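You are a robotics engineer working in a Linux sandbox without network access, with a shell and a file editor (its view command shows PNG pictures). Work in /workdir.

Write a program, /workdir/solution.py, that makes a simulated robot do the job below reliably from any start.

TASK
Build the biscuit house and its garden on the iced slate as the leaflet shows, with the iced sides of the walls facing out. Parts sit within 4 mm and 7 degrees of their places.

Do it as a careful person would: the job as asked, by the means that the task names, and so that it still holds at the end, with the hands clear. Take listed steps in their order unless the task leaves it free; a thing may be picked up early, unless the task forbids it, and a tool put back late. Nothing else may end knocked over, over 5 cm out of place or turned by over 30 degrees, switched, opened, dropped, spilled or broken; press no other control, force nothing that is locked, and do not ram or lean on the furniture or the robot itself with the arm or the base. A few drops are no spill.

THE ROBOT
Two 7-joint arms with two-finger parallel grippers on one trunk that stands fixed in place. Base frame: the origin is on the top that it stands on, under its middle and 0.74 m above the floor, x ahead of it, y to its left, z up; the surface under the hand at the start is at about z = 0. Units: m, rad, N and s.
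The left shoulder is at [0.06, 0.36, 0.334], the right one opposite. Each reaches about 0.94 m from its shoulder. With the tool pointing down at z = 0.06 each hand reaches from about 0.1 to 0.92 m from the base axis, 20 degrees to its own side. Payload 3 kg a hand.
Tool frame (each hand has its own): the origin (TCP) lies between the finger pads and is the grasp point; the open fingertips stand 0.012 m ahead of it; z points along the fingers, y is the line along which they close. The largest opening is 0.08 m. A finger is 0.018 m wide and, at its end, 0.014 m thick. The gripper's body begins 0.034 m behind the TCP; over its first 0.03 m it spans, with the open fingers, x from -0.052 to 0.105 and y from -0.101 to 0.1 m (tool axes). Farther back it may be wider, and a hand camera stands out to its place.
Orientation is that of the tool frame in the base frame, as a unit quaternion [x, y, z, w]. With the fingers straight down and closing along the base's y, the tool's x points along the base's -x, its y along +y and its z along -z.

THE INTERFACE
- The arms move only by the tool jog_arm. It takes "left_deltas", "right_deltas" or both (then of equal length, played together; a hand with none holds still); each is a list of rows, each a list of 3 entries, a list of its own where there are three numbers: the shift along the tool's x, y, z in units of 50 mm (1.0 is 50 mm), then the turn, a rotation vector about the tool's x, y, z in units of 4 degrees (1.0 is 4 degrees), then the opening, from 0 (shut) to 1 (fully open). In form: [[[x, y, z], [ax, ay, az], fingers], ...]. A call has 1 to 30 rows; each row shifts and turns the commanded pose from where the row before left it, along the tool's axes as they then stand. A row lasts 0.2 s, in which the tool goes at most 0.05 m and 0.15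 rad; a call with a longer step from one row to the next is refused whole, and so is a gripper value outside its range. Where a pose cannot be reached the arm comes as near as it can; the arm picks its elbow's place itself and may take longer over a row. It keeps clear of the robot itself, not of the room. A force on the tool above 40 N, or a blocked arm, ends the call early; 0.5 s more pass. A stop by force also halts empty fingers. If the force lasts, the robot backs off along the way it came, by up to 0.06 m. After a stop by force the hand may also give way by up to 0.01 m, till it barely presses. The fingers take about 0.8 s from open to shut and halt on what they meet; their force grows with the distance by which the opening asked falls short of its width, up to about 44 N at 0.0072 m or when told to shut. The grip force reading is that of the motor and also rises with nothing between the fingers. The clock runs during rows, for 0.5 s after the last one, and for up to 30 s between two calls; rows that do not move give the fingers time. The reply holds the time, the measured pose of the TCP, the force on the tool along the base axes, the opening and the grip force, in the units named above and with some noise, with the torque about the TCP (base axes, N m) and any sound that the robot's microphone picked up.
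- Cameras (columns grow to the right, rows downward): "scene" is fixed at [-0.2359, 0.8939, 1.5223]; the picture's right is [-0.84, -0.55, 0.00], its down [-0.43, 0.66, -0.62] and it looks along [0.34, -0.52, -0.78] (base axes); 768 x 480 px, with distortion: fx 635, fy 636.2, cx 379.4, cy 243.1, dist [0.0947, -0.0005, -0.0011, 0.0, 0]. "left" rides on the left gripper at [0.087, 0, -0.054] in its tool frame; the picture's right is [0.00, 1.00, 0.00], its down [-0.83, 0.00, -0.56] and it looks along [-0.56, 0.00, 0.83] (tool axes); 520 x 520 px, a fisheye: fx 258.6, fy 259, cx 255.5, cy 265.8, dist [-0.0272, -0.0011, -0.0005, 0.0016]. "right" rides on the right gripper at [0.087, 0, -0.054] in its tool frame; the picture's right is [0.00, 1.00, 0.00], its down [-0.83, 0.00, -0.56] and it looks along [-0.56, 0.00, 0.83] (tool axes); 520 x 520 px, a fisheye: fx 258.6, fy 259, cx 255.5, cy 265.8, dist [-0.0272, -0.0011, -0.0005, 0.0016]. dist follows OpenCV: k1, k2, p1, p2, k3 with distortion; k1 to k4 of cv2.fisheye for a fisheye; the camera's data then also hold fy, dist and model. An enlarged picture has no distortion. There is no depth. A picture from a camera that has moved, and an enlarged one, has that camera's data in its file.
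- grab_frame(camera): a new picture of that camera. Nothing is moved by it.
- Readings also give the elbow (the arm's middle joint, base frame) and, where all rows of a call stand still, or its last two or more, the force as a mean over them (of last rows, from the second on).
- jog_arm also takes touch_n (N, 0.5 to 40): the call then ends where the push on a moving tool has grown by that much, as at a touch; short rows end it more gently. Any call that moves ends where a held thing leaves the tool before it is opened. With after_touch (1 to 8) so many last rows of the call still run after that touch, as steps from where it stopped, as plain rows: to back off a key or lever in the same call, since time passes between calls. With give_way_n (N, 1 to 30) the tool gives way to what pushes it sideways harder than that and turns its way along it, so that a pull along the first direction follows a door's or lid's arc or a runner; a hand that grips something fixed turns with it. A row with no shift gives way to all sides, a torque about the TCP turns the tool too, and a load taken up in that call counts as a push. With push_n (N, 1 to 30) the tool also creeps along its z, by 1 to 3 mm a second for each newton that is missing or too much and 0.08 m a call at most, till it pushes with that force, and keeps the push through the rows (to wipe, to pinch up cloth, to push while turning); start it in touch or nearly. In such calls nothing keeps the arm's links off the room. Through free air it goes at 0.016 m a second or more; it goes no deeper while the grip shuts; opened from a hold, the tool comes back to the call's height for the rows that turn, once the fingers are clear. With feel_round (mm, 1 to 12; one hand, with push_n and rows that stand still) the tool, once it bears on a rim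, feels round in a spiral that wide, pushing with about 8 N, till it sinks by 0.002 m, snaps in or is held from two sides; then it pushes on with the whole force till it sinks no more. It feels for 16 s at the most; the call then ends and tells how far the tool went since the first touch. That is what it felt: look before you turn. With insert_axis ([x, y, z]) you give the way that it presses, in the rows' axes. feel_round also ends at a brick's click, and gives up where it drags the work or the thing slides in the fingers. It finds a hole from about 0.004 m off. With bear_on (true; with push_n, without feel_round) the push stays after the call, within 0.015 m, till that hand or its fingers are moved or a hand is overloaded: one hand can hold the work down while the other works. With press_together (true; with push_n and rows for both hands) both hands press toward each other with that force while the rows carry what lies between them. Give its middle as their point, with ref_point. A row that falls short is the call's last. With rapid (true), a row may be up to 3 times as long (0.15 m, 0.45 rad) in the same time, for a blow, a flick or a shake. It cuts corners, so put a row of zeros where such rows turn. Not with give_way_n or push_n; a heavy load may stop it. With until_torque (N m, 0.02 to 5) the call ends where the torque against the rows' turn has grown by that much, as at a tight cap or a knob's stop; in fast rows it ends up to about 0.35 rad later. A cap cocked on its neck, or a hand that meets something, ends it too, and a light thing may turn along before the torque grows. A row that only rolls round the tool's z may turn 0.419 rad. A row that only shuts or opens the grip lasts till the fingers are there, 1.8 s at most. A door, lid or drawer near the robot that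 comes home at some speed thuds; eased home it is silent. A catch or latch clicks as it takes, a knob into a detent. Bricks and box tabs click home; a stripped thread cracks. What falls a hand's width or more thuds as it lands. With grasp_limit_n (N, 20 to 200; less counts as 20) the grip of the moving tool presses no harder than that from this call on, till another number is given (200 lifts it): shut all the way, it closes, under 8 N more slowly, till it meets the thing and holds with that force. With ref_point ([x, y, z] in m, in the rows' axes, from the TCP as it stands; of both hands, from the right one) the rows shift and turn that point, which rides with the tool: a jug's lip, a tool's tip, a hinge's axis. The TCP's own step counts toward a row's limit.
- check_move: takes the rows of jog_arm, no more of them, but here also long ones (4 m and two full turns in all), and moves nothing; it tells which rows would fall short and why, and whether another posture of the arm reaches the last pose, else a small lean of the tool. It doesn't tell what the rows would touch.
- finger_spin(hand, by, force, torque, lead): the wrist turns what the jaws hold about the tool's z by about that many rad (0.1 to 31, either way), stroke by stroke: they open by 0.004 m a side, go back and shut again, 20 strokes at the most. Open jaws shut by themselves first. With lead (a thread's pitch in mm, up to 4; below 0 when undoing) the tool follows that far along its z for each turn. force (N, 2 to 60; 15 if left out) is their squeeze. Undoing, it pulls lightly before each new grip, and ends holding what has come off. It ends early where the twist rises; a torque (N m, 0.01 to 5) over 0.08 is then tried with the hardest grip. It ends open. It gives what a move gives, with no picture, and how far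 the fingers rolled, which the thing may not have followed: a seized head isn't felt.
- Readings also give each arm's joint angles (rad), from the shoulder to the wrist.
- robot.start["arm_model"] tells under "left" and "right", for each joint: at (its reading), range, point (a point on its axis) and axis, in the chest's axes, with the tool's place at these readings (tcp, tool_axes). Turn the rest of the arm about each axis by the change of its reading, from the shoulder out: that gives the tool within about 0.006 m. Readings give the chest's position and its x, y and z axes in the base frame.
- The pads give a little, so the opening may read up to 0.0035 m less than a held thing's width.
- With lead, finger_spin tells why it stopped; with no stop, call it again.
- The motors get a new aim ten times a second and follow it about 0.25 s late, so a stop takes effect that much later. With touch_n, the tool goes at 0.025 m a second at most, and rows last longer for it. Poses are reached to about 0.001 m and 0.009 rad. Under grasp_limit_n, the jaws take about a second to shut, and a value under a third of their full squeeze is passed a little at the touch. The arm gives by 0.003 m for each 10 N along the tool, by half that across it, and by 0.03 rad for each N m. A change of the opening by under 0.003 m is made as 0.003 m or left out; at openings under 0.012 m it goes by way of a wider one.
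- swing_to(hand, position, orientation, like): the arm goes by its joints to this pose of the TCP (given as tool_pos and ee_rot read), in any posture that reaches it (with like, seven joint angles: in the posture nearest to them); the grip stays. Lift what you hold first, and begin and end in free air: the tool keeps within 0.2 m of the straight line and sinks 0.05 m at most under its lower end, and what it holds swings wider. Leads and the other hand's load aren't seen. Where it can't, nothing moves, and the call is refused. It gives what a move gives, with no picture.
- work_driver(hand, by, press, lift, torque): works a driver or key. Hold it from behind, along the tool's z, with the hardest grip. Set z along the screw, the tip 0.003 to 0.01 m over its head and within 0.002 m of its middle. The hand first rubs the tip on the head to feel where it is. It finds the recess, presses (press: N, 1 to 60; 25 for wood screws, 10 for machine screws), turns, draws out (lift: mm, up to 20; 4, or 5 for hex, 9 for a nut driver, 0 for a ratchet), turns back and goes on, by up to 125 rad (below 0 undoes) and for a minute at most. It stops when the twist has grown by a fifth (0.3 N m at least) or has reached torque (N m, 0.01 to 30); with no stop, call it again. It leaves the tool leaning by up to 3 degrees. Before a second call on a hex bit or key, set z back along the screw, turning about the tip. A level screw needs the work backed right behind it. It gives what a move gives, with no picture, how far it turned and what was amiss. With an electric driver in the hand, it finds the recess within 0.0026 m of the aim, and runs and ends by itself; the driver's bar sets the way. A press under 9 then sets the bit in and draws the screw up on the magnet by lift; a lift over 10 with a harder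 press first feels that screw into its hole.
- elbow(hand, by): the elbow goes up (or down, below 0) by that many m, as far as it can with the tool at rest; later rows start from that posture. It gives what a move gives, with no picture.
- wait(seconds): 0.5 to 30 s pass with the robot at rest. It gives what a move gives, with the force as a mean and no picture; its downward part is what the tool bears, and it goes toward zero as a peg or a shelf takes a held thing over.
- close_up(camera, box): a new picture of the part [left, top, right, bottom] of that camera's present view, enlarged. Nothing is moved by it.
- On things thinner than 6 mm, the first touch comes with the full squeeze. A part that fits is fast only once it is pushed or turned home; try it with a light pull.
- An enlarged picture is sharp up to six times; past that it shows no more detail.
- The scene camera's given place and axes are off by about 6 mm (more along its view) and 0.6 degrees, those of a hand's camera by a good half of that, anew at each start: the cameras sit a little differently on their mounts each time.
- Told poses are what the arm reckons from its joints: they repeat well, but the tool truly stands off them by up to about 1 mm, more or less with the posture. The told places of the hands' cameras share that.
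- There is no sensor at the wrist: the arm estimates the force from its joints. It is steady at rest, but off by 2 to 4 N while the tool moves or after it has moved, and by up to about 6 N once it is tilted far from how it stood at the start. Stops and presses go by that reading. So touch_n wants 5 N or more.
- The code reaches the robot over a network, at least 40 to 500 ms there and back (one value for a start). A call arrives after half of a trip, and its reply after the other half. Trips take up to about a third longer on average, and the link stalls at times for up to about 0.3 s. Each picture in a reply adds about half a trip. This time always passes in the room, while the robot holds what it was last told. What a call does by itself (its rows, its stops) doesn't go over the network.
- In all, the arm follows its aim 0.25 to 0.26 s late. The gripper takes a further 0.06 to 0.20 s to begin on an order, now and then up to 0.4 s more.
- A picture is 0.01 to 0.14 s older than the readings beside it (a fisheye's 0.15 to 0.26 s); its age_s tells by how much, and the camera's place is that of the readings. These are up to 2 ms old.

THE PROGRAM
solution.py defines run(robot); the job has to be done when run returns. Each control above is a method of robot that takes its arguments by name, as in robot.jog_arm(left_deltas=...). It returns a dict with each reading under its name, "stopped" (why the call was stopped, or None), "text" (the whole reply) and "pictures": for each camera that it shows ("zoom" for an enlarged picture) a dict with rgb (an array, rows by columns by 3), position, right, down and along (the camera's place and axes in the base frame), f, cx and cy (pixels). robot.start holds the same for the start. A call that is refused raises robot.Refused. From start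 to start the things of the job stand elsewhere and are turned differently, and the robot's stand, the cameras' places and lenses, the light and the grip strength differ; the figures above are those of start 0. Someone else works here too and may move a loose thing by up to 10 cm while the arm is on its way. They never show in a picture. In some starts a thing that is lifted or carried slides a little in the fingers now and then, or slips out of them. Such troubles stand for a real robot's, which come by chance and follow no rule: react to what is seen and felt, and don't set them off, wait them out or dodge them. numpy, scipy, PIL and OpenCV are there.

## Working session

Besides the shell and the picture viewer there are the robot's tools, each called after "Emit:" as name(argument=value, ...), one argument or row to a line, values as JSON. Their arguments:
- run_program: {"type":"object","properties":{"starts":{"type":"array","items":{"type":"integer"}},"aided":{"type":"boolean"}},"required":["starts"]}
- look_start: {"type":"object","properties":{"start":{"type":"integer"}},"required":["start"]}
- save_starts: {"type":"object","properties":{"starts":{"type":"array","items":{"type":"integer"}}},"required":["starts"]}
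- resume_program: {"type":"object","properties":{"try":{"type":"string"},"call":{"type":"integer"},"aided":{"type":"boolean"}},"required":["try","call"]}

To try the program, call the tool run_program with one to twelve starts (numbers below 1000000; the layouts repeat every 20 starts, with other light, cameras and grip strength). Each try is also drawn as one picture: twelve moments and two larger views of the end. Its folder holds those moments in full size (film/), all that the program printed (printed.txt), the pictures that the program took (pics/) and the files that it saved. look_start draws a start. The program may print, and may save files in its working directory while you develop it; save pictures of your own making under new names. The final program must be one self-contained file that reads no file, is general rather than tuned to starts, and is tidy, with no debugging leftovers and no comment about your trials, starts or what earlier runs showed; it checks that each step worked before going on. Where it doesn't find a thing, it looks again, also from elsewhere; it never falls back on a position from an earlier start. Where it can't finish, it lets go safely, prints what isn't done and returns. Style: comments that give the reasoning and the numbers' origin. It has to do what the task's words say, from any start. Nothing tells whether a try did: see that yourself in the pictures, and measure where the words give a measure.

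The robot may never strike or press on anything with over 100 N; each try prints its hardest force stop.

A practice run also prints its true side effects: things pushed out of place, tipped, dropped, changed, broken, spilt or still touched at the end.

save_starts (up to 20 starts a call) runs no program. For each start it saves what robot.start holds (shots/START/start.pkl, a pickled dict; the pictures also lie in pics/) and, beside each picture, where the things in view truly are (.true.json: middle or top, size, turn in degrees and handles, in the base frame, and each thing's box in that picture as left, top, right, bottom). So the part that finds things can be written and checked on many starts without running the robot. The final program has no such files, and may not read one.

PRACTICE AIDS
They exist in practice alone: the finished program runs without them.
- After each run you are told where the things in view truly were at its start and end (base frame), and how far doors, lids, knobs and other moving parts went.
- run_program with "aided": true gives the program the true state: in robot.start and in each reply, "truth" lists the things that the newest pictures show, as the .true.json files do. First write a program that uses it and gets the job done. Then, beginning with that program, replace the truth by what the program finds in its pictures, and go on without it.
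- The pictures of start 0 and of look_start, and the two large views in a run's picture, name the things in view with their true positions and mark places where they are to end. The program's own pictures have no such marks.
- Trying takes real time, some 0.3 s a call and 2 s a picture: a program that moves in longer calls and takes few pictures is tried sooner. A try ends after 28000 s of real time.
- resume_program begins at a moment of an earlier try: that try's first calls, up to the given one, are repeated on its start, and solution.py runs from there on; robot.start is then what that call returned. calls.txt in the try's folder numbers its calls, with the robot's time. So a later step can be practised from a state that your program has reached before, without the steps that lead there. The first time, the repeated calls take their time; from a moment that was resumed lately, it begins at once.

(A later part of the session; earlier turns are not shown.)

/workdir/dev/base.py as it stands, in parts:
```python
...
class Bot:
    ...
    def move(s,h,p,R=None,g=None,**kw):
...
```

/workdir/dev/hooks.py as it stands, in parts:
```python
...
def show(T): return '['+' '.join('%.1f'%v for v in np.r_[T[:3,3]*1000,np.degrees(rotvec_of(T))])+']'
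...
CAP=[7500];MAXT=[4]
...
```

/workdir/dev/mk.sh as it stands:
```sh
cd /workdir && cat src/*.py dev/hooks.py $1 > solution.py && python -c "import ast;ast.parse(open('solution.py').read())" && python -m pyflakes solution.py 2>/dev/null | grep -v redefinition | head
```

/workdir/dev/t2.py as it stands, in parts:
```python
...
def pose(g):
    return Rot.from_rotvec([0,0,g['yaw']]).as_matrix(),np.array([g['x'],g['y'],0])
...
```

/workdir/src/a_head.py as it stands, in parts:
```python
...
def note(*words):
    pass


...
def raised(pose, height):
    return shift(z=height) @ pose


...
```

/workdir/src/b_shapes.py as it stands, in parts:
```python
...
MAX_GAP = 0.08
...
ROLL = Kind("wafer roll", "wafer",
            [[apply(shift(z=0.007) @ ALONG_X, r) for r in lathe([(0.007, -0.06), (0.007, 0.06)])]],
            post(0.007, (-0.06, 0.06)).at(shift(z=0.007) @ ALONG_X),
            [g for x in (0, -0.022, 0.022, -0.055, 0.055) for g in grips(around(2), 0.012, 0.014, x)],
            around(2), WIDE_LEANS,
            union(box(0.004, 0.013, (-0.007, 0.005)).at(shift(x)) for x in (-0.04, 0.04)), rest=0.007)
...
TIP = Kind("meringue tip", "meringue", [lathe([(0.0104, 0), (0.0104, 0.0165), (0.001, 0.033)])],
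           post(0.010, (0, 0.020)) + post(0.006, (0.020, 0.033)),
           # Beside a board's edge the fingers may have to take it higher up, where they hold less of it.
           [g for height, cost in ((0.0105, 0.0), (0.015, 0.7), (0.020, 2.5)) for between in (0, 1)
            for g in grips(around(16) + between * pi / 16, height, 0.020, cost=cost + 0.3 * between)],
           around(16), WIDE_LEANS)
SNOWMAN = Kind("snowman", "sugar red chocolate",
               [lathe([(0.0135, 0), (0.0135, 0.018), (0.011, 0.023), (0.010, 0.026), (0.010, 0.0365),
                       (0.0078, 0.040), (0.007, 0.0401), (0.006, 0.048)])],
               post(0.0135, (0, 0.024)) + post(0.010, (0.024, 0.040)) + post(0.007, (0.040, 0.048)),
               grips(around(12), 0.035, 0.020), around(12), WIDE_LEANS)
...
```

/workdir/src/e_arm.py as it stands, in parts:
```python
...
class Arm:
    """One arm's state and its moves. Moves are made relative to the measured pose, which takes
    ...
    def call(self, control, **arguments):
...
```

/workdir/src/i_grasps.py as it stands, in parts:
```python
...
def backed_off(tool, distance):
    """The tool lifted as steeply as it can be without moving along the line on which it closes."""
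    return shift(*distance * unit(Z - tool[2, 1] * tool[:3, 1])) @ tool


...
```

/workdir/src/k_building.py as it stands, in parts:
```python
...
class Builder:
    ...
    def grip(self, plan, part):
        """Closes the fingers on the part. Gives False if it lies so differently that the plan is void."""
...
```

```bash
cd /workdir; for s in 43 47 49 51; do echo == $s; grep -E "X rigid" runs/022_start$s/log.txt | awk '{printf "%s>%s:%s/%s(%s) ", $5,$6,$9,$10,$13}' | cut -c1-1300; echo; grep -E "X roll" runs/022_start$s/log.txt | awk '{printf "%s>%s:%s/%s(%s) ", $5,$6,$9,$10,$13}'| cut -c1-800; echo; done; grep -l "" runs/0[01]*/printed.txt | head -0; for r in runs/02[01]_*; do echo $r; grep -E "pinch" $r/log.txt | awk '{printf "%s/%s/%s ", $3,$4,$5}'; echo; done
```

```text
== 43
23.0>18.19:18.1/0.0(1.00) 23.0>18.25:18.1/0.1(0.90) 21.1>16.83:17.3/1.7(1.80) 25.4>17.74:17.3/0.2(1.00) 25.4>17.64:17.3/0.2(1.00) 25.4>17.25:17.3/0.1(1.60) 20.5>15.91:17.0/5.7(1.00) 21.1>16.07:17.0/4.6(0.90) 21.1>17.60:18.1/0.0(1.40) 21.1>17.25:17.3/0.7(1.30) 22.4>17.53:17.3/0.2(0.90) 20.5>15.92:17.0/4.4(1.80) 20.0>16.96:17.3/0.9(1.30) 25.4>17.09:17.3/0.1(5.50) 24.3>16.82:17.3/2.5(1.60) 24.3>15.94:17.0/4.0(1.10) 26.2>18.22:18.1/0.0(1.00) 26.2>18.00:18.1/0.0(1.60) 26.2>17.98:18.1/0.1(1.00) 25.1>17.45:17.3/1.0(0.90) 25.4>16.92:17.3/0.1(1.60) 21.3>18.17:18.4/0.0(1.20) 24.3>16.91:17.3/2.6(1.00) 23.2>18.00:18.1/0.0(1.50) 22.1>17.04:17.3/1.0(5.60) 22.4>17.54:17.3/0.3(0.90) 22.4>17.26:17.3/0.0(1.60) 23.5>18.07:18.4/0.0(1.00) 26.5>18.11:18.4/0.1(1.00) 21.3>16.85:17.3/3.2(1.60) 25.1>16.95:17.3/0.7(5.60) 20.5>16.17:17.3/2.7(1.00) 21.3>18.09:18.1/0.1(1.30) 21.3>17.50:17.3/0.5(1.30) 20.5>16.77:17.3/3.1(1.30) 23.2>17.92:18.1/0.1(1.60) 21.3>16.19:17.0/4.2(1.10) 21.1>17.16:17.3/0.4(1.30) 24.3>16.30:17.3/2.8(1.80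) 21.3>16.39:17.0/4.2(1.00) 21.1>17.50:17.3/1.2(1.20) 25.4>17.82:17.3/0.1(1.60) 20.5>17.31:17.3/0.1(1.30) 20.5>16.78:17.3/3.1(1.30) 24.3>16.10:17.0/3.4(1.60) 

18.6>13.63:13.8/0.9(1.00) 18.6>13.67:13.8/0.5(1.00) 16.7>12.70:13.2/2.4(1.00) 21.3>13.32:13.8/1.6(1.10) 21.6>13.25:13.8/0.2(5.70) 20.8>12.99:13.2/1.8(1.00) 17.3>12.08:12.7/2.3(1.00) 16.7>12.18:12.4/2.6(1.00) 16.5>13.23:13.8/1.4(1.30) 16.7>12.98:13.2/2.7(1.30) 18.1>13.17:13.8/1.9(0.80) 16.7>12.08:12.4/2.8(1.00) 16.2>12.79:11.6/4.7(1.30) 20.8>12.87:13.2/1.9(1.00) 21.1>12.69:11.6/5.0(1.20) 19.7>12.10:12.4/2.0(0.90) 21.3>13.64:13.8/1.2(1.00) 21.6>13.50:13.8/0.1(5.50) 21.6>13.49:13.8/0.0(5.60) 20.8>13.12:13.0/0.8(0.90) 21.1>12.76:11.6/4.5(0.90) 16.7>13.61:13.8/0.5(1.30) 20.8>12.76:13.0/1.0(0.90) 18.1>13.50:14.0/0.1(1.00) 18.1>12.84:13.2/0.5(1.00) 18.1>13.18:13.5/0.6(1.00) 17.8>13.00:13.2/1.3(0.80) 18.1>13.54:13.2/0.8(1.00) 21.3>13.57:13.8/1.4(0.90) 17.8>12.71:13.0/1.5(1.00) 

== 47
20.5>16.42:17.6/4.6(1.30) 25.6>17.14:14.8/31.4(0.90) 19.8>15.88:16.2/1.3(1.30) 21.2>17.50:17.3/0.1(1.30) 24.1>16.16:16.2/0.2(1.00) 20.2>17.02:17.3/0.0(1.40) 21.2>16.42:16.2/0.0(1.00) 20.2>16.32:16.2/0.0(1.30) 24.5>16.25:16.2/0.0(1.50) 21.2>16.77:16.2/0.0(0.90) 21.2>17.52:17.3/0.1(1.20) 21.2>16.51:16.2/0.0(1.60) 21.2>17.82:18.4/0.0(1.30) 24.5>16.77:16.2/0.1(1.00) 20.2>16.92:17.3/0.0(1.40) 21.2>18.02:18.4/0.0(1.30) 21.2>15.91:16.2/0.0(1.00) 24.5>15.94:16.2/0.1(1.60) 20.2>16.47:16.2/0.1(1.30) 24.5>16.56:16.2/0.1(1.00) 22.3>17.57:17.3/0.0(1.60) 22.3>17.24:17.3/0.1(0.90) 20.2>15.81:16.2/0.1(1.00) 24.5>16.17:16.2/0.1(1.60) 20.2>17.17:17.3/0.0(1.30) 24.5>16.68:16.2/0.1(0.90) 24.5>15.94:16.2/0.1(1.50) 24.5>15.88:16.2/0.0(1.00) 20.2>16.72:16.2/0.0(1.30) 21.2>17.71:17.3/0.0(1.30) 26.3>18.17:18.4/0.1(0.80) 18.4>16.23:15.8/3.4(0.80) 22.0>18.06:18.0/0.1(1.40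) 20.9>15.94:16.2/0.8(5.60) 21.2>16.50:16.2/0.7(0.90) 22.3>16.90:17.3/0.0(1.60) 25.2>16.89:17.3/0.0(1.00) 22.3>17.66:17.3/0.0(1.20) 21.2>17.87:18.4/0.1(1.30) 21.2>16.41:16.2/0.1(0.90) 20.2>17.05:17.3/0.1(1.30) 22.3>17.41:17.3/0.0(1.60) 21.2>15.93:16.2/0.1(1.00) 25.2>17.21:17.3/0.1(1.00) 24.5>15.96:16.2/0.1(1.60) 

15.8>12.42:12.6/2.4(1.20) 20.5>12.91:13.0/1.6(1.00) 15.8>12.06:12.6/2.3(1.30) 16.6>13.15:11.9/4.9(1.30) 19.8>12.24:12.6/2.5(1.00) 16.6>12.83:13.0/1.6(1.20) 16.9>12.42:12.6/2.6(0.90) 15.5>12.35:11.5/5.1(1.30) 20.9>12.30:11.9/5.0(1.20) 17.6>12.66:11.5/5.4(1.20) 16.6>13.17:13.3/1.5(1.20) 17.3>12.49:12.6/1.4(1.00) 16.6>13.37:13.7/0.2(1.30) 20.9>12.66:11.9/4.9(1.20) 15.8>12.76:13.3/1.6(1.30) 17.3>13.51:13.7/1.0(1.20) 17.6>12.08:11.9/0.1(1.70) 19.8>12.09:11.9/0.0(1.00) 15.8>12.46:13.0/0.1(1.30) 20.9>12.52:13.0/0.0(0.90) 18.0>13.21:13.0/0.1(1.00) 18.0>12.98:13.0/0.0(0.80) 16.9>12.01:11.9/0.0(1.20) 19.8>12.25:11.9/0.0(0.90) 15.8>12.93:13.0/0.1(1.30) 20.9>12.60:13.0/0.0(1.00) 19.8>12.10:11.9/0.0(1.00) 19.8>12.06:11.9/0.1(0.90) 15.8>12.63:13.0/0.0(1.30) 16.9>13.30:13.0/0.1(1.30) 

== 49
20.6>16.82:17.1/2.2(1.80) 22.0>17.32:17.5/0.5(1.00) 21.3>16.66:17.1/2.1(1.60) 23.1>18.27:18.2/0.0(1.00) 21.3>15.81:16.8/8.3(1.30) 24.8>17.03:17.1/1.6(1.60) 20.3>16.07:17.1/6.3(1.70) 19.9>16.73:15.7/23.8(1.20) 19.9>16.50:15.7/25.0(1.40) 21.0>15.97:17.1/4.2(1.00) 22.0>18.25:17.8/0.2(1.30) 23.1>17.95:17.8/0.1(1.60) 23.1>18.20:17.8/0.0(1.00) 24.1>16.17:17.1/3.0(1.00) 23.1>18.22:17.8/0.1(1.60) 23.1>18.05:17.8/0.1(0.80) 22.0>16.85:17.1/0.9(5.60) 24.1>16.12:15.0/29.6(1.70) 24.1>16.19:16.4/1.3(1.00) 25.2>17.69:17.1/0.1(1.00) 22.4>16.88:17.1/0.0(1.60) 21.3>18.14:18.2/0.2(1.40) 18.2>16.39:16.1/3.0(1.30) 19.9>17.00:17.1/0.0(1.40) 22.0>16.95:17.1/0.0(1.00) 25.2>16.75:17.1/0.0(1.00) 21.0>16.59:16.4/0.6(1.60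) 22.4>17.58:17.1/0.1(1.00) 20.3>15.81:16.1/2.5(1.00) 23.1>17.79:18.2/0.0(1.80) 22.0>16.98:17.1/0.2(1.00) 21.3>15.99:16.4/0.7(5.60) 21.3>17.93:18.5/0.1(1.40) 21.3>16.09:16.4/0.0(1.20) 21.3>16.52:16.4/0.1(1.00) 19.2>16.38:16.4/0.0(1.40) 21.3>15.99:16.4/0.0(1.00) 21.3>18.11:18.5/0.0(1.30) 18.5>16.22:16.1/2.6(1.40) 25.2>16.78:17.1/0.1(1.00) 22.0>17.24:17.1/0.1(1.00) 23.1>18.08:18.2/0.1(1.60) 23.1>18.17:18.2/0.1(1.00) 23.1>17.70:18.2/0.0(1.00) 26.2>17.98:18.2/0.1(1.60) 

16.1>12.69:11.9/4.2(1.30) 17.8>13.03:13.6/2.4(1.10) 17.5>12.59:11.9/4.0(1.10) 18.9>13.68:14.0/0.0(1.00) 16.8>12.01:11.9/0.1(1.20) 21.0>12.83:12.9/0.1(1.00) 16.1>12.18:11.9/0.0(1.30) 16.1>12.64:12.9/0.1(1.30) 16.1>12.48:11.9/0.1(1.40) 17.1>12.11:11.9/0.1(1.00) 17.1>13.67:14.0/0.0(1.30) 17.8>13.46:12.9/0.1(1.00) 18.9>13.63:14.0/0.1(1.00) 19.9>12.25:11.9/0.1(1.00) 18.9>13.64:14.0/0.0(1.00) 18.9>13.53:12.9/0.1(1.00) 17.8>12.72:12.9/0.1(1.00) 19.9>12.22:11.9/0.0(1.00) 19.9>12.26:11.9/0.0(1.00) 21.0>13.28:12.9/0.1(1.00) 17.8>12.73:12.9/0.0(1.00) 17.1>13.59:14.0/0.0(1.30) 17.1>12.40:11.9/0.1(1.00) 16.1>12.81:12.9/0.0(1.40) 17.8>12.78:12.9/0.0(1.00) 21.0>12.65:12.9/0.1(1.00) 17.1>12.54:12.9/0.0(1.00) 17.8>13.21:12.9/0.2(1.00) 16.1>12.01:11.9/0.2(1.00) 17.8>13.35:12.9/0.0(1.00) 

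== 51
23.0>17.53:18.0/0.0(1.10) 25.9>17.66:18.0/0.4(1.10) 21.1>16.33:17.3/3.5(1.70) 21.1>17.76:18.2/0.1(1.40) 21.1>16.47:17.3/3.7(1.20) 25.2>17.25:17.3/0.7(1.80) 20.4>16.03:17.0/5.9(1.80) 21.1>16.32:17.3/3.8(1.10) 20.2>16.43:17.3/3.2(1.50) 21.1>17.29:17.3/0.9(1.40) 22.3>17.77:17.3/0.3(1.20) 25.4>17.27:17.3/0.1(1.70) 24.5>16.85:17.3/2.6(1.10) 24.2>16.46:17.3/3.1(1.10) 23.3>17.72:18.2/0.0(1.70) 23.3>18.16:18.2/0.1(1.10) 25.2>17.40:17.3/0.7(1.10) 21.4>18.07:18.5/0.1(1.50) 21.4>17.09:17.3/0.3(1.10) 20.4>17.41:17.3/0.1(1.40) 25.4>17.44:17.3/0.1(1.70) 22.3>16.91:17.3/2.4(1.10) 20.2>16.16:17.0/3.7(1.80) 23.0>18.22:18.0/0.0(1.70) 25.2>17.37:17.3/0.4(1.10) 25.4>17.68:17.3/0.8(1.10) 20.4>16.95:17.3/0.0(1.60) 20.4>16.53:17.3/2.9(1.40) 22.1>17.52:17.3/0.5(1.10) 23.5>15.84:17.0/5.5(1.70) 24.0>16.06:17.0/3.9(1.60) 23.0>18.07:18.0/0.2(1.10) 25.2>17.20:17.3/1.0(1.60) 21.4>18.24:18.5/0.0(1.40) 21.4>18.22:18.5/0.1(1.40) 18.5>16.25:17.0/5.7(1.50) 22.1>16.92:15.6/30.4(1.30) 19.4>15.88:16.3/3.3(1.40) 21.4>17.52:17.3/0.0(1.50) 21.4>16.16:16.6/0.2(5.70) 25.7>17.96:17.5/0.0(1.20) 25.7>17.22:17.5/0.0(1.70) 24.7>16.29:16.6/0.2(1.20) 21.6>17.07:16.6/0.1(1.10) 20.6>17.25:17.5/0.1(1.60) 

18.0>13.18:13.4/0.5(1.70) 21.4>13.27:13.7/0.9(6.30) 16.8>12.36:11.8/4.0(1.90) 16.8>13.33:13.7/0.4(1.50) 17.8>12.45:11.8/4.0(1.90) 20.6>12.98:13.2/2.0(1.70) 16.3>12.15:11.5/4.2(1.90) 17.5>12.36:11.8/4.4(1.90) 15.6>12.43:11.8/4.3(1.50) 16.8>13.01:13.2/2.1(1.50) 18.2>13.34:13.7/1.1(1.70) 20.6>13.00:13.2/2.4(1.70) 20.4>12.71:13.0/2.0(1.70) 20.9>12.45:11.8/4.1(1.80) 18.7>13.31:13.7/0.3(1.80) 18.7>13.61:13.7/0.0(1.70) 20.6>13.09:13.2/2.1(1.70) 17.3>13.54:13.7/0.9(1.50) 16.8>12.87:13.2/2.3(1.50) 16.3>13.10:11.8/3.2(1.50) 20.9>13.12:13.4/1.9(1.70) 17.3>12.75:13.0/2.2(1.70) 16.1>12.25:12.5/2.4(1.50) 18.7>13.64:13.7/0.3(1.70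) 20.6>13.06:13.2/1.6(1.70) 21.4>13.28:13.7/1.5(6.30) 16.8>12.78:13.2/1.7(1.50) 16.3>12.50:12.7/2.0(1.50) 18.0>13.17:13.4/2.0(1.80) 20.4>12.03:11.8/0.0(2.20) 

runs/020_start44

runs/020_start47

runs/021_start48
0.0013/0.0118/4.3 
runs/021_start49
0.0013/0.0129/1.8 0.002/0.008/17.5 0.0013/0.0133/0.1 0.002/0.0123/0.0 0.0027/0.0112/0.2 0.0013/0.0123/0.1 0.002/0.0123/0.0 0.0027/0.0115/0.0 0.0013/0.0123/0.1 0.002/0.0123/0.0 0.0027/0.0115/0.1 0.0013/0.0126/0.0 0.002/0.0115/0.0 0.0027/0.0115/0.0 
runs/021_start51
0.0013/0.013/0.9 0.002/0.0074/18.3 0.0013/0.0122/0.1 0.002/0.0122/0.1 0.0027/0.0115/0.1 0.0013/0.0125/0.0 0.002/0.0125/0.1 0.0027/0.0115/0.3 0.0013/0.0127/0.0 0.002/0.0118/0.1 0.0027/0.0118/0.1 
runs/021_start52
0.0013/0.0118/4.8 
runs/021_start54
0.0013/0.0114/4.1 
runs/021_start55
0.0013/0.0132/2.0 0.002/0.009/14.2 0.0013/0.0123/0.0 0.002/0.0123/0.0 0.0027/0.0114/0.4 0.0013/0.0126/0.2 0.002/0.0126/0.1 0.0027/0.0117/0.4 0.0013/0.0129/0.0 0.002/0.012/0.1 0.0027/0.0114/1.0 
runs/021_start58
0.0013/0.0129/1.7 0.002/0.0126/2.9 
runs/021_start59
0.0013/0.013/1.8 0.002/0.0111/7.2 0.0013/0.0181/7.8 
runs/021_start60
0.0013/0.0117/4.4 
runs/021_start65
0.0013/0.0119/3.5 0.0013/0.0146/21.0 0.0013/0.0186/0.0 0.002/0.0176/0.0 0.0027/0.0176/0.1 0.0013/0.0184/0.0 0.002/0.0174/0.1 0.0027/0.0174/0.0 0.0013/0.0181/0.0 0.002/0.0181/0.1 0.0027/0.0172/0.1 
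```

```bash
cd /workdir; sed -n 318,324p runs/023_start68/calls.txt | cut -c1-400; grep -n -A22 "def set_fingers" /tmp/src_021/e_arm.py; ls runs | cut -c1-3 | uniq -c | tr '\n' ' '
```

```text
318 635.7 s jog_arm
319 638.0 s jog_arm
320 639.6 s jog_arm
321 642.1 s jog_arm
322 643.4 s wait
323 645.3 s jog_arm
324 647.1 s jog_arm
118:    def set_fingers(self, opening):
119-        self.opening = float(np.clip(opening, 0, MAX_GAP))
120-        still = [[0, 0, 0], [0, 0, 0], self.opening / MAX_GAP]
121-        self.call("jog_arm", **{self.hand + "_deltas": [still] * 4}, grasp_limit_n=NO_LIMIT if opening else GRIP_FORCE)
122-
123-    def pinch(self, width):
124-        """Takes a part that 20 N would crush. Jaws and pads press with 2 to 3.5 N for each mm that the
125-        opening falls short of its width. It is met to 0.6 mm, and only from 3 mm away or more."""
126-        for short in (0.0013, 0.002, 0.0027):
127-            self.set_fingers(width + 0.004)
128-            self.set_fingers(width - short)
129-            note("  pinch", short, self.gap, self.squeeze)
130-            if self.squeeze > PINCH_FORCE:
131-                break
132-
133-    def open_wide(self):
134-        """Takes the fingers out of the middle of the camera's picture."""
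135-        if self.opening < MAX_GAP:
136-            self.set_fingers(MAX_GAP)
137-
138-    def snap(self, points=None):
139-        """A picture, enlarged to these points unless they fill most of the fisheye anyway."""
140-        box = None if points is None else self.eye.box_round(points, self.pose)
      1 002       1 003       1 004       1 005       1 006       1 007       1 008       2 009       6 010       1 011       1 012       1 013       6 014       6 015       8 016       1 017       8 018       8 019       2 020      10 021       4 022      10 023 
```

```bash
cd /workdir; cat > dev/p6.py <<'EOF'

START=int(os.getcwd().split('start')[-1].split('_')[0])
CAP[0]=3000
class Done(Trouble):pass
rng=np.random.default_rng(START)
def experiment(self,w,name,trials):
    h=self.hand;T0_=self.pose.copy()
    g=lambda r:'%.1f %.1f'%(1000*r[h+'_finger_gap'],r[h+'_finger_force'])
    def go(o,n,lim,dy=0):
        self.opening=o;r=[[0,0,0],[0,0,0],o/MAX_GAP]
        return self.call('jog_arm',**{h+'_deltas':[r]*n+([[[0,dy/0.05,0],[0,0,0],o/MAX_GAP],r] if dy else [])},grasp_limit_n=lim)
    y=lambda:(inv(T0_)@self.pose)[1,3]
    for lim,off,s in trials:
        y0=y();d=max(rng.choice([3.5,5,8]),s+2*off+1.5)
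        a=go(w+(d-s)/1000,1,200,-np.sign(y0+1e-9)*off/1000);b=go(w-s/1000,3,lim)
        note('X',name,lim,'%.1f'%(1000*(y()-y0)),'%.1f'%(1000*a[h+'_finger_gap']),'%.2f'%(1000*w-s),g(b),'%.1f'%(b['clock']-a['clock']),'%.1f'%(1000*y()),'S' if b['stopped'] else '-')
    if name=='snow':
        go(w+0.008,1,200)
        try:
            r=self.call('finger_spin',hand=h,by=-0.1,force=3,lead=-1.0);note('SPIN',g(r),show(inv(T0_)@self.pose),r['text'].splitlines()[-2:])
        except Exception as e:note('SPIN',repr(e))
    go(w+0.01,1,200);self.move(backed_off(self.pose,0.06))
    if name=='snow':
        for i in range(30):
            o=0.013+0.005*(i%2)+rng.uniform(0,0.001);lim=[200,20,20][i//10] if i<20 or i%2 else 200
            t=CLOCK[0];r=go(o,1,lim);note('AIR',lim,'%.2f'%(1000*o),g(r),'%.1f'%(r['clock']-t))
    raise Done()
U=rng.uniform
_sf=Arm.set_fingers
def sf(self,opening):
    if opening==0: experiment(self,0.020,'snow',[(int(rng.choice([200,200,20])),rng.choice([0,0.8,1.6]),U(-0.5,1.8)) for i in range(50)])
    _sf(self,opening)
Arm.set_fingers=sf
def fragile():
    A=[(200,rng.choice([0.8,1.6]),U(-1.2,-0.2)) for i in range(12)]+[(200,0,0),(200,0,0.4)]
    B=[(20,0,U(0.4,1.4)) for i in range(16)]
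    C=[(200,rng.choice([1.0,1.6]),0.7) for i in range(16)]
    return A+(B+C if START%2 else C+[(200,0,0.4)]+B)
Arm.pinch=lambda self,w:experiment(self,w,'roll' if w<0.016 else 'tip',fragile())
def build(self):
    for kind in (SNOWMAN,TIP,ROLL):
        try:
            part=next(p for p in self.scene.parts if p.kind is kind)
            for _ in range(3):
                plan=self.plan(part,[inv(self.scene.slate)@raised(part.pose,h) for h in (0.03,0.02,0.01)])
                note('PLAN',kind.name,plan.arm.hand,show(plan.grasp))
                self.grip(plan,part)
        except Done:pass
        except Exception as e:note('FAILED',repr(e))
Builder.build=build
Builder.finish=lambda self:None
EOF
sh dev/mk.sh dev/p6.py
```

```text
(no output)
```

Emit:
run_program(
  starts=[43,47,49,70],
)

```text
start 43: the program ran to its end; ended at 608 s after 418 calls; force stops 0; side effects: house ridge broken; house tip broken; picture: runs/024_start43/film.png
truly, at the start (base frame, m): iced slate middle [0.344, 0.045, 0.014], turned -92.0 degrees; door gable middle [0.393, 0.395, 0.054], turned -92.0 degrees; biscuit wall middle [0.388, 0.266, 0.036], turned -92.0 degrees; biscuit roof middle [0.42, -0.165, 0.031], turned -90.0 degrees; biscuit fence middle [0.324, 0.434, 0.026], turned -92.0 degrees; round window gable middle [0.458, 0.393, 0.054], turned -92.0 degrees; biscuit wall middle [0.453, 0.264, 0.036], turned -92.0 degrees; biscuit roof middle [0.42, -0.26, 0.031], turned -90.0 degrees; biscuit fence middle [0.321, 0.354, 0.026], turned -92.0 degrees; wafer roll middle [0.256, 0.393, 0.024], turned -2.0 degrees; sugar snowman middle [0.351, 0.31, 0.034], turned -4.0 degrees; chocolate stick middle [0.46, -0.345, 0.046], turned -90.0 degrees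; large star biscuit middle [0.281, -0.138, 0.016], turned -73.0 degrees; medium star biscuit middle [0.28, -0.293, 0.016], turned -90.0 degrees; small star biscuit middle [0.28, -0.232, 0.016], turned -90.0 degrees; tiny star biscuit middle [0.26, -0.351, 0.016], turned -147.0 degrees
truly, at the end (base frame, m): iced slate middle [0.344, 0.045, 0.014], turned -92.0 degrees; door gable middle [0.393, 0.395, 0.054], turned -92.0 degrees; biscuit wall middle [0.388, 0.266, 0.036], turned -92.0 degrees; biscuit roof middle [0.42, -0.165, 0.031], turned -90.0 degrees; biscuit fence middle [0.324, 0.434, 0.026], turned -92.0 degrees; round window gable middle [0.458, 0.393, 0.054], turned -92.0 degrees; biscuit wall middle [0.453, 0.264, 0.036], turned -92.0 degrees; biscuit roof middle [0.42, -0.26, 0.031], turned -90.0 degrees; biscuit fence middle [0.321, 0.354, 0.026], turned -92.0 degrees; wafer roll middle [0.256, 0.393, 0.024], turned -2.0 degrees; sugar snowman middle [0.351, 0.309, 0.034], turned -3.0 degrees; chocolate stick middle [0.46, -0.345, 0.046], turned -90.0 degrees; large star biscuit middle [0.281, -0.138, 0.016], turned -73.0 degrees; medium star biscuit middle [0.28, -0.293, 0.016], turned -90.0 degrees; small star biscuit middle [0.28, -0.232, 0.016], turned -90.0 degrees; tiny star biscuit middle [0.26, -0.351, 0.016], turned -147.0 degrees

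start 47: the program ran to its end; ended at 613 s after 409 calls; force stops 0; side effects: none; picture: runs/024_start47/film.png
truly, at the start (base frame, m): iced slate middle [0.318, 0.052, 0.014], turned -28.0 degrees; door gable middle [0.395, 0.402, 0.054], turned -90.0 degrees; biscuit wall middle [0.395, 0.273, 0.036], turned -90.0 degrees; biscuit roof middle [0.42, -0.165, 0.031], turned -90.0 degrees; biscuit fence middle [0.325, 0.438, 0.026], turned -90.0 degrees; round window gable middle [0.46, 0.402, 0.054], turned -90.0 degrees; biscuit wall middle [0.46, 0.273, 0.036], turned -90.0 degrees; biscuit roof middle [0.42, -0.26, 0.031], turned -90.0 degrees; biscuit fence middle [0.325, 0.358, 0.026], turned -90.0 degrees; wafer roll middle [0.259, 0.395, 0.024], turned 0.0 degrees; sugar snowman middle [0.261, 0.268, 0.034], turned 44.0 degrees; chocolate stick middle [0.46, -0.345, 0.046], turned -90.0 degrees; large star biscuit middle [0.28, -0.16, 0.016], turned -90.0 degrees; medium star biscuit middle [0.237, -0.427, 0.006], turned 137.0 degrees; small star biscuit middle [0.264, -0.229, 0.016], turned -63.0 degrees; tiny star biscuit middle [0.269, -0.342, 0.016], turned 16.0 degrees
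truly, at the end (base frame, m): iced slate middle [0.318, 0.052, 0.014], turned -28.0 degrees; door gable middle [0.395, 0.402, 0.054], turned -90.0 degrees; biscuit wall middle [0.395, 0.273, 0.036], turned -90.0 degrees; biscuit roof middle [0.42, -0.165, 0.031], turned -90.0 degrees; biscuit fence middle [0.325, 0.438, 0.026], turned -90.0 degrees; round window gable middle [0.46, 0.402, 0.054], turned -90.0 degrees; biscuit wall middle [0.46, 0.273, 0.036], turned -90.0 degrees; biscuit roof middle [0.42, -0.26, 0.031], turned -90.0 degrees; biscuit fence middle [0.325, 0.358, 0.026], turned -90.0 degrees; wafer roll middle [0.261, 0.394, 0.024], turned 1.0 degrees; sugar snowman middle [0.261, 0.27, 0.034], turned 51.0 degrees; chocolate stick middle [0.46, -0.345, 0.046], turned -90.0 degrees; large star biscuit middle [0.28, -0.16, 0.016], turned -90.0 degrees; medium star biscuit middle [0.237, -0.427, 0.006], turned 137.0 degrees; small star biscuit middle [0.264, -0.229, 0.016], turned -63.0 degrees; tiny star biscuit middle [0.269, -0.342, 0.016], turned 16.0 degrees

start 49: the program ran to its end; ended at 590 s after 399 calls; force stops 0; side effects: house tip broken; picture: runs/024_start49/film.png
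truly, at the start (base frame, m): iced slate middle [0.307, 0.062, 0.014], turned 175.0 degrees; door gable middle [0.395, 0.402, 0.054], turned -90.0 degrees; biscuit wall middle [0.395, 0.273, 0.036], turned -90.0 degrees; biscuit roof middle [0.414, -0.147, 0.031], turned -89.0 degrees; biscuit fence middle [0.325, 0.438, 0.026], turned -90.0 degrees; round window gable middle [0.46, 0.402, 0.054], turned -90.0 degrees; biscuit wall middle [0.46, 0.273, 0.036], turned -90.0 degrees; biscuit roof middle [0.416, -0.242, 0.031], turned -89.0 degrees; biscuit fence middle [0.325, 0.358, 0.026], turned -90.0 degrees; wafer roll middle [0.259, 0.395, 0.024], turned 0.0 degrees; sugar snowman middle [0.24, 0.276, 0.034], turned 37.0 degrees; chocolate stick middle [0.457, -0.326, 0.046], turned -89.0 degrees; large star biscuit middle [0.298, -0.151, 0.016], turned 34.0 degrees; medium star biscuit middle [0.276, -0.277, 0.016], turned -89.0 degrees; small star biscuit middle [0.275, -0.216, 0.016], turned -89.0 degrees; tiny star biscuit middle [0.265, -0.44, 0.006], turned 122.0 degrees
truly, at the end (base frame, m): iced slate middle [0.307, 0.062, 0.014], turned 175.0 degrees; door gable middle [0.394, 0.402, 0.054], turned -90.0 degrees; biscuit wall middle [0.395, 0.273, 0.036], turned -90.0 degrees; biscuit roof middle [0.414, -0.147, 0.031], turned -89.0 degrees; biscuit fence middle [0.324, 0.438, 0.026], turned -90.0 degrees; round window gable middle [0.459, 0.402, 0.054], turned -90.0 degrees; biscuit wall middle [0.46, 0.273, 0.036], turned -90.0 degrees; biscuit roof middle [0.416, -0.242, 0.031], turned -89.0 degrees; biscuit fence middle [0.324, 0.358, 0.026], turned -90.0 degrees; wafer roll middle [0.258, 0.394, 0.024], turned -1.0 degrees; sugar snowman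 middle [0.239, 0.28, 0.034], turned 49.0 degrees; large star biscuit middle [0.298, -0.151, 0.016], turned 34.0 degrees; medium star biscuit middle [0.276, -0.277, 0.016], turned -89.0 degrees; small star biscuit middle [0.275, -0.216, 0.016], turned -89.0 degrees; tiny star biscuit middle [0.265, -0.44, 0.006], turned 122.0 degrees; meringue tip middle [0.293, -0.327, 0.027], turned -162.0 degrees

start 70: the program ran to its end; ended at 671 s after 421 calls; force stops 0; side effects: house ridge broken; picture: runs/024_start70/film.png
truly, at the start (base frame, m): iced slate middle [0.266, 0.06, 0.014], turned -22.0 degrees; door gable middle [0.395, 0.402, 0.054], turned -90.0 degrees; biscuit wall middle [0.395, 0.273, 0.036], turned -90.0 degrees; biscuit roof middle [0.42, -0.165, 0.031], turned -90.0 degrees; biscuit fence middle [0.325, 0.438, 0.026], turned -90.0 degrees; round window gable middle [0.46, 0.402, 0.054], turned -90.0 degrees; biscuit wall middle [0.46, 0.273, 0.036], turned -90.0 degrees; biscuit roof middle [0.42, -0.26, 0.031], turned -90.0 degrees; biscuit fence middle [0.325, 0.358, 0.026], turned -90.0 degrees; wafer roll middle [0.259, 0.395, 0.024], turned 0.0 degrees; sugar snowman middle [0.35, 0.278, 0.034], turned -5.0 degrees; chocolate stick middle [0.46, -0.345, 0.046], turned -90.0 degrees; large star biscuit middle [0.28, -0.16, 0.016], turned -90.0 degrees; medium star biscuit middle [0.28, -0.293, 0.016], turned -90.0 degrees; small star biscuit middle [0.28, -0.232, 0.016], turned -90.0 degrees; tiny star biscuit middle [0.28, -0.418, 0.006], turned -46.0 degrees
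truly, at the end (base frame, m): iced slate middle [0.266, 0.06, 0.014], turned -22.0 degrees; door gable middle [0.394, 0.402, 0.054], turned -90.0 degrees; biscuit wall middle [0.395, 0.273, 0.036], turned -90.0 degrees; biscuit roof middle [0.42, -0.165, 0.031], turned -90.0 degrees; biscuit fence middle [0.324, 0.438, 0.026], turned -90.0 degrees; round window gable middle [0.459, 0.402, 0.054], turned -90.0 degrees; biscuit wall middle [0.46, 0.273, 0.036], turned -90.0 degrees; biscuit roof middle [0.42, -0.26, 0.031], turned -90.0 degrees; biscuit fence middle [0.325, 0.358, 0.026], turned -90.0 degrees; wafer roll middle [0.258, 0.393, 0.024], turned 0.0 degrees; sugar snowman middle [0.349, 0.278, 0.034], turned -12.0 degrees; chocolate stick middle [0.46, -0.345, 0.046], turned -90.0 degrees; large star biscuit middle [0.28, -0.16, 0.016], turned -90.0 degrees; medium star biscuit middle [0.28, -0.293, 0.016], turned -90.0 degrees; small star biscuit middle [0.28, -0.232, 0.016], turned -90.0 degrees; tiny star biscuit middle [0.28, -0.418, 0.006], turned -46.0 degrees
```

```bash
cd /workdir; for s in 43 47 49 70; do echo == $s; grep -E "PLAN|SPIN|FAILED" runs/024_start$s/log.txt | cut -c1-330; for k in tip roll; do echo -n "$k: "; grep -E "X $k" runs/024_start$s/log.txt | awk '{printf "%s%s>%.1f:%s/%s%s ", ($4==20?"L":""),($5*$5>0.1?"("$5")":""),$7,$8,$9,($12=="S"?"S":"")}'; echo; done; done
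```

```text
== 43
  68 PLAN snowman right [-0.5 -0.3 39.9 -170.8 -45.8 -14.9]
 179 SPIN 31.1 0.1 [0.0 0.3 -0.5 -0.3 -0.2 -5.1] ['fingers rolled: -0.105', 'strokes: 1']
 211 PLAN meringue tip left [-0.0 0.0 14.0 35.1 176.5 -0.0]
 317 PLAN wafer roll left [57.7 0.0 18.1 -0.0 -130.0 -0.0]
tip: (-1.8)>20.7:20.8/0.0 (1.1)>20.5:20.8/0.0 (1.3)>20.6:20.8/0.1 (-1.7)>20.4:20.8/0.1 (1.0)>20.2:20.0/0.8 (1.1)>20.8:20.8/0.1 (-1.1)>20.3:20.0/0.2 (0.5)>20.9:21.1/0.0 (-0.5)>21.0:21.1/0.2 (1.0)>21.0:21.1/0.1 >20.8:21.1/0.1 (-1.0)>21.1:21.1/0.1 >20.0:20.0/0.2 >19.6:20.0/0.1 L>18.6:15.7/29.9S L>19.3:18.9/0.1 L>19.5:19.7/0.0 L>19.4:19.7/0.1 L>19.5:19.7/0.0 L>19.0:18.9/0.1 L>18.8:18.9/0.0 L>18.9:18.9/0.0 L>19.2:18.9/0.0 L>18.8:18.9/0.1 L>19.2:18.9/0.0 L>19.6:19.7/0.0 L>19.2:18.9/0.1 L>19.5:19.7/0.1 L>19.4:19.7/0.0 L>19.5:19.7/0.0 (1.5)>19.3:18.9/0.1 (-1.0)>19.3:18.9/0.0 (-1.2)>19.3:18.9/0.0 (0.7)>19.3:18.9/0.1 (1.4)>19.3:18.9/0.0 (-1.3)>19.3:18.9/0.1 (0.7)>19.3:18.9/0.0 (-1.3)>19.3:18.9/0.1 (0.8)>19.3:18.9/0.2 (-1.6)>19.3:18.9/0.1 (1.4)>19.3:18.9/0.1 (2.2)>19.3:18.9/0.1 (-1.4)>19.3:18.9/0.2 (-1.8)>19.3:18.9/0.0 (1.1)>19.3:18.9/0.1 (-1.9)>19.3:18.9/0.0 
roll: (-1.7)>14.4:14.9/0.0 >14.7:14.9/0.0 (1.4)>15.1:14.9/0.0 (1.6)>15.1:14.9/0.1 (-0.8)>14.8:14.9/0.1 (-2.0)>14.4:14.9/0.0 (1.7)>15.0:14.9/0.0 >14.3:13.8/0.1 (-1.5)>14.7:14.9/0.0 (0.8)>14.9:14.9/0.1 (0.9)>15.2:14.9/0.1 (-0.4)>14.5:14.9/0.1 >14.0:13.8/0.1 >13.6:13.8/0.0 L>13.6:13.8/0.0 L>13.3:13.5/1.6 L>13.1:11.6/4.2 L>12.6:13.2/1.7 L>12.8:11.9/3.8 L>13.1:13.2/1.7 L>12.8:13.0/2.0 L>13.2:13.5/1.8 L>13.6:13.8/0.7 L>13.4:13.8/0.1 L>13.5:13.8/0.2 L>13.3:13.8/0.1 L>13.1:13.2/1.7 L>13.3:13.5/2.1 L>13.1:11.6/4.6 L>13.1:13.2/2.4 (1.4)>13.3:13.5/0.8 (-1.4)>13.3:13.8/1.5 (1.5)>13.3:11.9/4.0 (-2.4)>13.3:13.2/1.4 (1.9)>13.3:13.5/1.7 (-0.9)>13.3:13.8/0.5 (1.3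)>13.3:12.7/0.0 (-1.4)>13.3:12.7/0.0 (1.5)>13.3:12.7/0.1 (-1.2)>13.3:12.7/0.0 (1.4)>13.3:12.7/0.1 (-2.4)>13.3:12.7/0.2 (0.8)>13.3:12.7/0.0 (2.4)>13.3:12.7/0.1 (-1.7)>13.3:12.7/0.1 (-1.9)>13.3:12.7/0.0 
== 47
  61 PLAN snowman left [1.9 -1.1 41.5 -36.4 -136.0 -13.3]
 168 SPIN 29.5 0.1 [-0.2 -0.8 0.9 0.1 0.3 -5.8] ['fingers rolled: -0.105', 'strokes: 1']
 200 PLAN meringue tip left [0.0 1.7 21.4 110.4 -110.4 29.6]
 307 PLAN wafer roll left [57.7 -0.0 18.1 -0.0 -130.0 -0.0]
tip: (-1.0)>20.6:20.9/0.1 (1.5)>20.7:20.9/0.1 (-1.1)>20.5:20.9/0.2 (2.0)>20.6:20.9/0.2 (-1.3)>21.0:20.9/0.0 (-1.5)>20.9:20.9/0.0 (1.0)>20.7:20.9/0.2 (1.2)>21.2:21.6/0.2 (-1.2)>21.0:20.9/0.1 (2.2)>21.1:20.9/0.0 (-1.9)>21.2:21.6/0.0 (1.6)>20.8:20.9/0.1 >20.0:19.8/0.0 >19.6:19.8/0.0 L>19.4:19.8/0.2 L>19.2:19.8/0.1 L>19.0:19.1/2.2 L>19.2:19.4/0.5 L>19.5:19.4/0.7 L>19.3:19.4/0.0 L>19.5:19.4/0.0 L>19.5:19.4/0.0 L>19.6:19.4/0.0 L>19.5:19.4/0.1 L>19.5:19.4/0.2 L>19.5:19.4/0.0 L>18.6:19.1/2.0 L>19.5:19.4/0.1 L>18.9:19.1/2.1 L>19.0:19.4/1.1 (-1.9)>19.3:19.4/0.7 (1.2)>19.3:19.4/0.1 (-1.1)>19.3:19.4/0.1 (0.6)>19.3:19.4/0.1 (-0.6)>19.3:19.4/0.1 (1.1)>19.3:19.4/0.1 (-1.0)>19.3:19.4/0.0 (1.1)>19.3:19.4/0.0 (-0.9)>19.3:19.4/0.1 (-1.4)>19.3:19.4/0.0 (1.2)>19.3:19.4/0.1 (1.3)>19.3:19.4/0.0 (-1.0)>19.3:19.4/0.0 (-1.1)>19.3:19.4/0.0 (2.6)>19.3:19.4/0.0 (-1.6)>19.3:19.4/0.1 
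roll: (-1.8)>15.2:15.5/0.0 (1.6)>15.1:15.5/0.0 (1.0)>14.4:14.4/0.1 (-1.7)>14.8:14.4/0.0 (1.5)>14.6:14.4/0.1 (-0.8)>14.9:14.4/0.1 (1.7)>14.7:14.4/0.1 (-0.6)>14.3:14.4/0.1 (-1.1)>15.0:15.5/0.1 (1.8)>14.8:14.4/0.1 (-1.3)>14.3:14.4/0.1 (-1.2)>15.1:15.5/0.0 >14.0:14.4/0.0 >13.6:13.7/0.5 L>13.3:13.7/0.7 L>12.7:11.9/5.1 L>13.0:13.3/1.9 L>13.6:13.7/1.5 L>12.9:13.0/1.5 L>13.5:13.7/1.6 L>12.7:13.0/2.7 L>13.4:13.7/1.5 L>12.8:13.0/1.7 L>13.5:14.0/0.0 L>13.2:13.3/2.2 L>13.6:13.7/1.6 L>12.7:13.0/1.3 L>12.8:11.9/5.2 L>13.2:13.3/1.0 L>13.5:13.7/1.2 (1.4)>13.3:11.9/4.5 (-1.1)>13.3:13.3/1.1 (1.0)>13.3:13.7/1.3 (-1.1)>13.3:13.7/0.2 (1.8)>13.3:11.9/4.5 (-1.1)>13.3:13.3/1.3 (-2.0)>13.3:13.3/0.5 (1.1)>13.3:13.7/1.2 (0.9)>13.3:13.7/0.5 (-1.2)>13.3:13.7/0.2 (1.9)>13.3:11.9/4.3 (-0.8)>13.3:13.3/1.1 (-1.1)>13.3:13.3/0.4 (1.1)>13.3:13.7/1.3 (-1.2)>13.3:11.9/4.5 (1.0)>13.3:13.3/0.9 
== 49
  59 PLAN snowman left [2.7 0.0 41.1 -0.0 -130.0 0.0]
 167 SPIN 29.7 0.1 [0.8 1.6 1.1 -0.4 0.2 -6.0] ['fingers rolled: -0.105', 'strokes: 1']
 199 PLAN meringue tip right [2.1 -0.9 21.5 -27.4 -137.7 -10.0]
 298 PLAN wafer roll left [57.7 0.0 18.1 0.0 -130.0 -0.0]
tip: (-1.8)>21.1:21.0/0.0 (1.6)>20.6:21.0/0.0 (0.9)>20.7:21.0/0.0 (-0.8)>20.9:21.0/0.0 (1.8)>20.4:19.9/0.1 (-1.5)>20.3:19.9/0.0 (-1.9)>21.0:21.0/0.0 (0.9)>20.7:21.0/0.1 (2.1)>20.3:19.9/0.0 (-2.1)>20.9:21.0/0.1 (1.1)>20.8:21.0/0.0 (-0.9)>20.7:21.0/0.1 >20.0:19.9/0.0 >19.6:19.9/0.0 L>18.9:15.0/20.5S L>18.7:18.5/0.1 L>19.5:19.6/0.1 L>18.9:18.5/0.0 L>18.8:18.5/0.1 L>19.2:18.5/0.1 L>19.4:19.6/0.0 L>18.8:18.5/0.0 L>18.7:18.5/0.0 L>19.1:19.6/0.0 L>19.2:19.6/0.0 L>19.3:19.6/0.0 L>18.9:18.5/0.1 L>18.8:18.5/0.0 L>19.0:18.5/0.0 L>18.9:18.5/0.2 (0.4)>19.3:19.6/0.1 >19.3:19.6/0.0 (1.5)>19.3:19.6/0.0 (-1.8)>19.3:19.6/0.1 (1.2)>19.3:19.6/0.0 (-1.0)>19.3:19.6/0.1 (1.2)>19.3:19.6/0.1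 (-1.5)>19.3:19.6/0.0 (1.5)>19.3:19.6/0.0 (-1.8)>19.3:19.6/0.0 (1.5)>19.3:19.6/0.0 (-2.3)>19.3:19.6/0.1 (0.8)>19.3:19.6/0.1 (1.5)>19.3:19.6/0.1 (-1.3)>19.3:19.6/0.1 (1.3)>19.3:19.6/0.0 
roll: (-0.4)>14.5:14.7/0.2 (0.7)>14.2:14.7/0.0 (-2.1)>14.8:14.7/0.0 (1.5)>14.4:14.7/0.0 (1.4)>14.9:14.7/0.0 (-1.2)>15.0:14.7/0.0 (1.6)>15.1:14.7/0.5 >14.8:14.7/0.6 (-1.4)>14.6:14.7/0.0 (-1.4)>15.1:14.7/0.0 (0.6)>14.7:14.7/0.1 (1.8)>14.3:14.0/0.4 >14.0:14.0/0.2 >13.6:14.0/0.2 L>12.8:12.6/1.6 L>12.9:14.7/0.1 L>13.3:12.3/3.7 L>13.6:14.0/0.5 L>13.0:11.9/4.5 L>13.2:13.3/1.2 L>13.2:13.3/0.0 L>12.6:14.3/0.0 L>13.0:13.3/0.1 L>12.9:12.3/0.0 L>13.2:12.3/0.1 L>13.6:15.4/0.1 L>12.7:12.3/0.0 L>13.4:12.3/0.1 L>13.4:13.3/0.1 L>13.5:13.3/0.1 (-1.2)>13.3:13.3/0.1 (-2.0)>13.3:13.3/0.1 (1.1)>13.3:13.3/0.1 (1.7)>13.3:13.3/0.0 (-1.8)>13.3:13.3/0.1 (2.5)>13.3:13.3/0.0 (-1.9)>13.3:13.3/0.1 (1.5)>13.3:13.3/0.0 (-0.8)>13.3:13.3/0.1 (-1.3)>13.3:13.3/0.0 (0.4)>13.3:13.3/0.1 (0.9)>13.3:13.3/0.1 (-1.4)>13.3:13.3/0.1 (1.5)>13.3:13.3/0.1 (-0.9)>13.3:13.3/0.0 (0.8)>13.3:13.3/0.2 
== 70
  58 PLAN snowman right [-0.0 0.0 38.5 173.9 46.6 -0.0]
 170 SPIN 29.7 0.1 [0.7 -0.4 0.6 -0.1 -0.0 -5.2] ['fingers rolled: -0.105', 'strokes: 1']
 202 PLAN meringue tip left [-0.6 0.2 19.9 174.0 -34.6 15.2]
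 314 PLAN wafer roll left [57.7 -0.0 18.1 -0.0 -130.0 -0.0]
tip: (-1.1)>20.5:20.8/0.2 (0.8)>20.4:19.8/0.1 (1.9)>20.6:20.8/0.1 (-1.0)>20.6:20.8/0.1 >20.6:20.8/0.1 (-0.9)>20.4:20.8/0.1 (0.9)>21.1:20.8/0.2 (-2.0)>21.2:20.8/0.0 (1.1)>20.9:20.8/0.0 (1.1)>21.0:20.8/0.0 (-1.3)>20.8:20.8/0.0 (1.4)>20.8:20.8/0.1 >20.0:19.8/0.2 >19.6:19.8/0.0 (-0.8)>19.3:19.1/1.1 (1.8)>19.3:19.1/0.7 (-1.9)>19.3:19.1/0.3 (1.5)>19.3:19.1/0.1 (-1.3)>19.3:19.1/0.3 (1.2)>19.3:19.1/0.2 (-1.1)>19.3:19.1/0.0 (0.7)>19.3:19.1/0.1 (-1.4)>19.3:19.1/0.0 (2.1)>19.3:19.1/0.0 (-0.9)>19.3:19.1/0.0 (-1.4)>19.3:19.1/0.0 (2.0)>19.3:19.1/0.1 (-1.0)>19.3:19.1/0.0 (1.6)>19.3:19.1/0.1 (-1.4)>19.3:19.1/0.0 >19.6:19.1/0.1 L>19.6:19.1/0.1 L>19.2:20.5/0.0 L>18.9:19.1/0.0 L>19.5:19.1/0.0 L>18.6:18.8/1.3 L>19.2:19.1/0.6 L>19.3:19.1/0.0 L>19.1:20.1/0.1 L>18.8:19.1/0.2 L>18.9:19.1/0.1 L>18.8:20.1/0.0 L>18.9:19.1/0.2 L>18.6:18.8/0.5 L>19.5:19.8/0.0 L>19.6:20.8/0.0 L>19.0:19.1/0.4 
roll: (-1.5)>15.1:15.2/0.1 (1.1)>15.0:15.2/0.0 (1.5)>14.3:14.2/0.4 (-0.9)>14.4:14.2/0.2 (-0.9)>14.5:14.2/0.2 (1.4)>14.3:14.2/0.1 (-0.8)>15.1:15.2/0.1 (1.4)>14.2:14.2/0.4 (-1.3)>14.5:14.2/0.1 (1.3)>14.3:14.2/0.1 (-1.3)>14.9:15.2/0.2 (0.9)>15.0:15.2/0.3 >14.0:14.2/0.0 >13.6:13.5/0.7 (-1.0)>13.3:13.9/1.4 (0.8)>13.3:13.9/0.6 (-0.6)>13.3:13.9/0.0 (-2.0)>13.3:11.9/3.9 (0.8)>13.3:12.9/1.0 (1.9)>13.3:13.2/0.7 (-1.1)>13.3:13.5/1.5 (0.9)>13.3:13.9/0.6 (-1.1)>13.3:13.9/0.2 (1.2)>13.3:11.9/4.3 (-1.4)>13.3:11.9/4.3 (1.5)>13.3:13.2/1.3 (-1.5)>13.3:13.5/1.6 (2.0)>13.3:13.5/0.6 (-2.1)>13.3:13.9/0.7 (0.9)>13.3:13.9/0.0 >13.6:13.9/0.0 L>12.9:13.2/1.7 L>12.6:12.5/2.1 L>13.6:14.9/0.0 L>12.8:11.6/4.6 L>13.4:14.9/0.0 L>13.5:13.9/0.1 L>13.3:14.9/0.2 L>13.2:13.9/0.1 L>13.3:13.9/0.1 L>13.2:13.2/1.6 L>13.6:13.9/2.2 L>12.8:13.2/1.9 L>12.7:12.9/1.8 L>12.8:12.9/0.0 L>13.4:12.9/0.0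 L>12.6:12.9/0.1 
```

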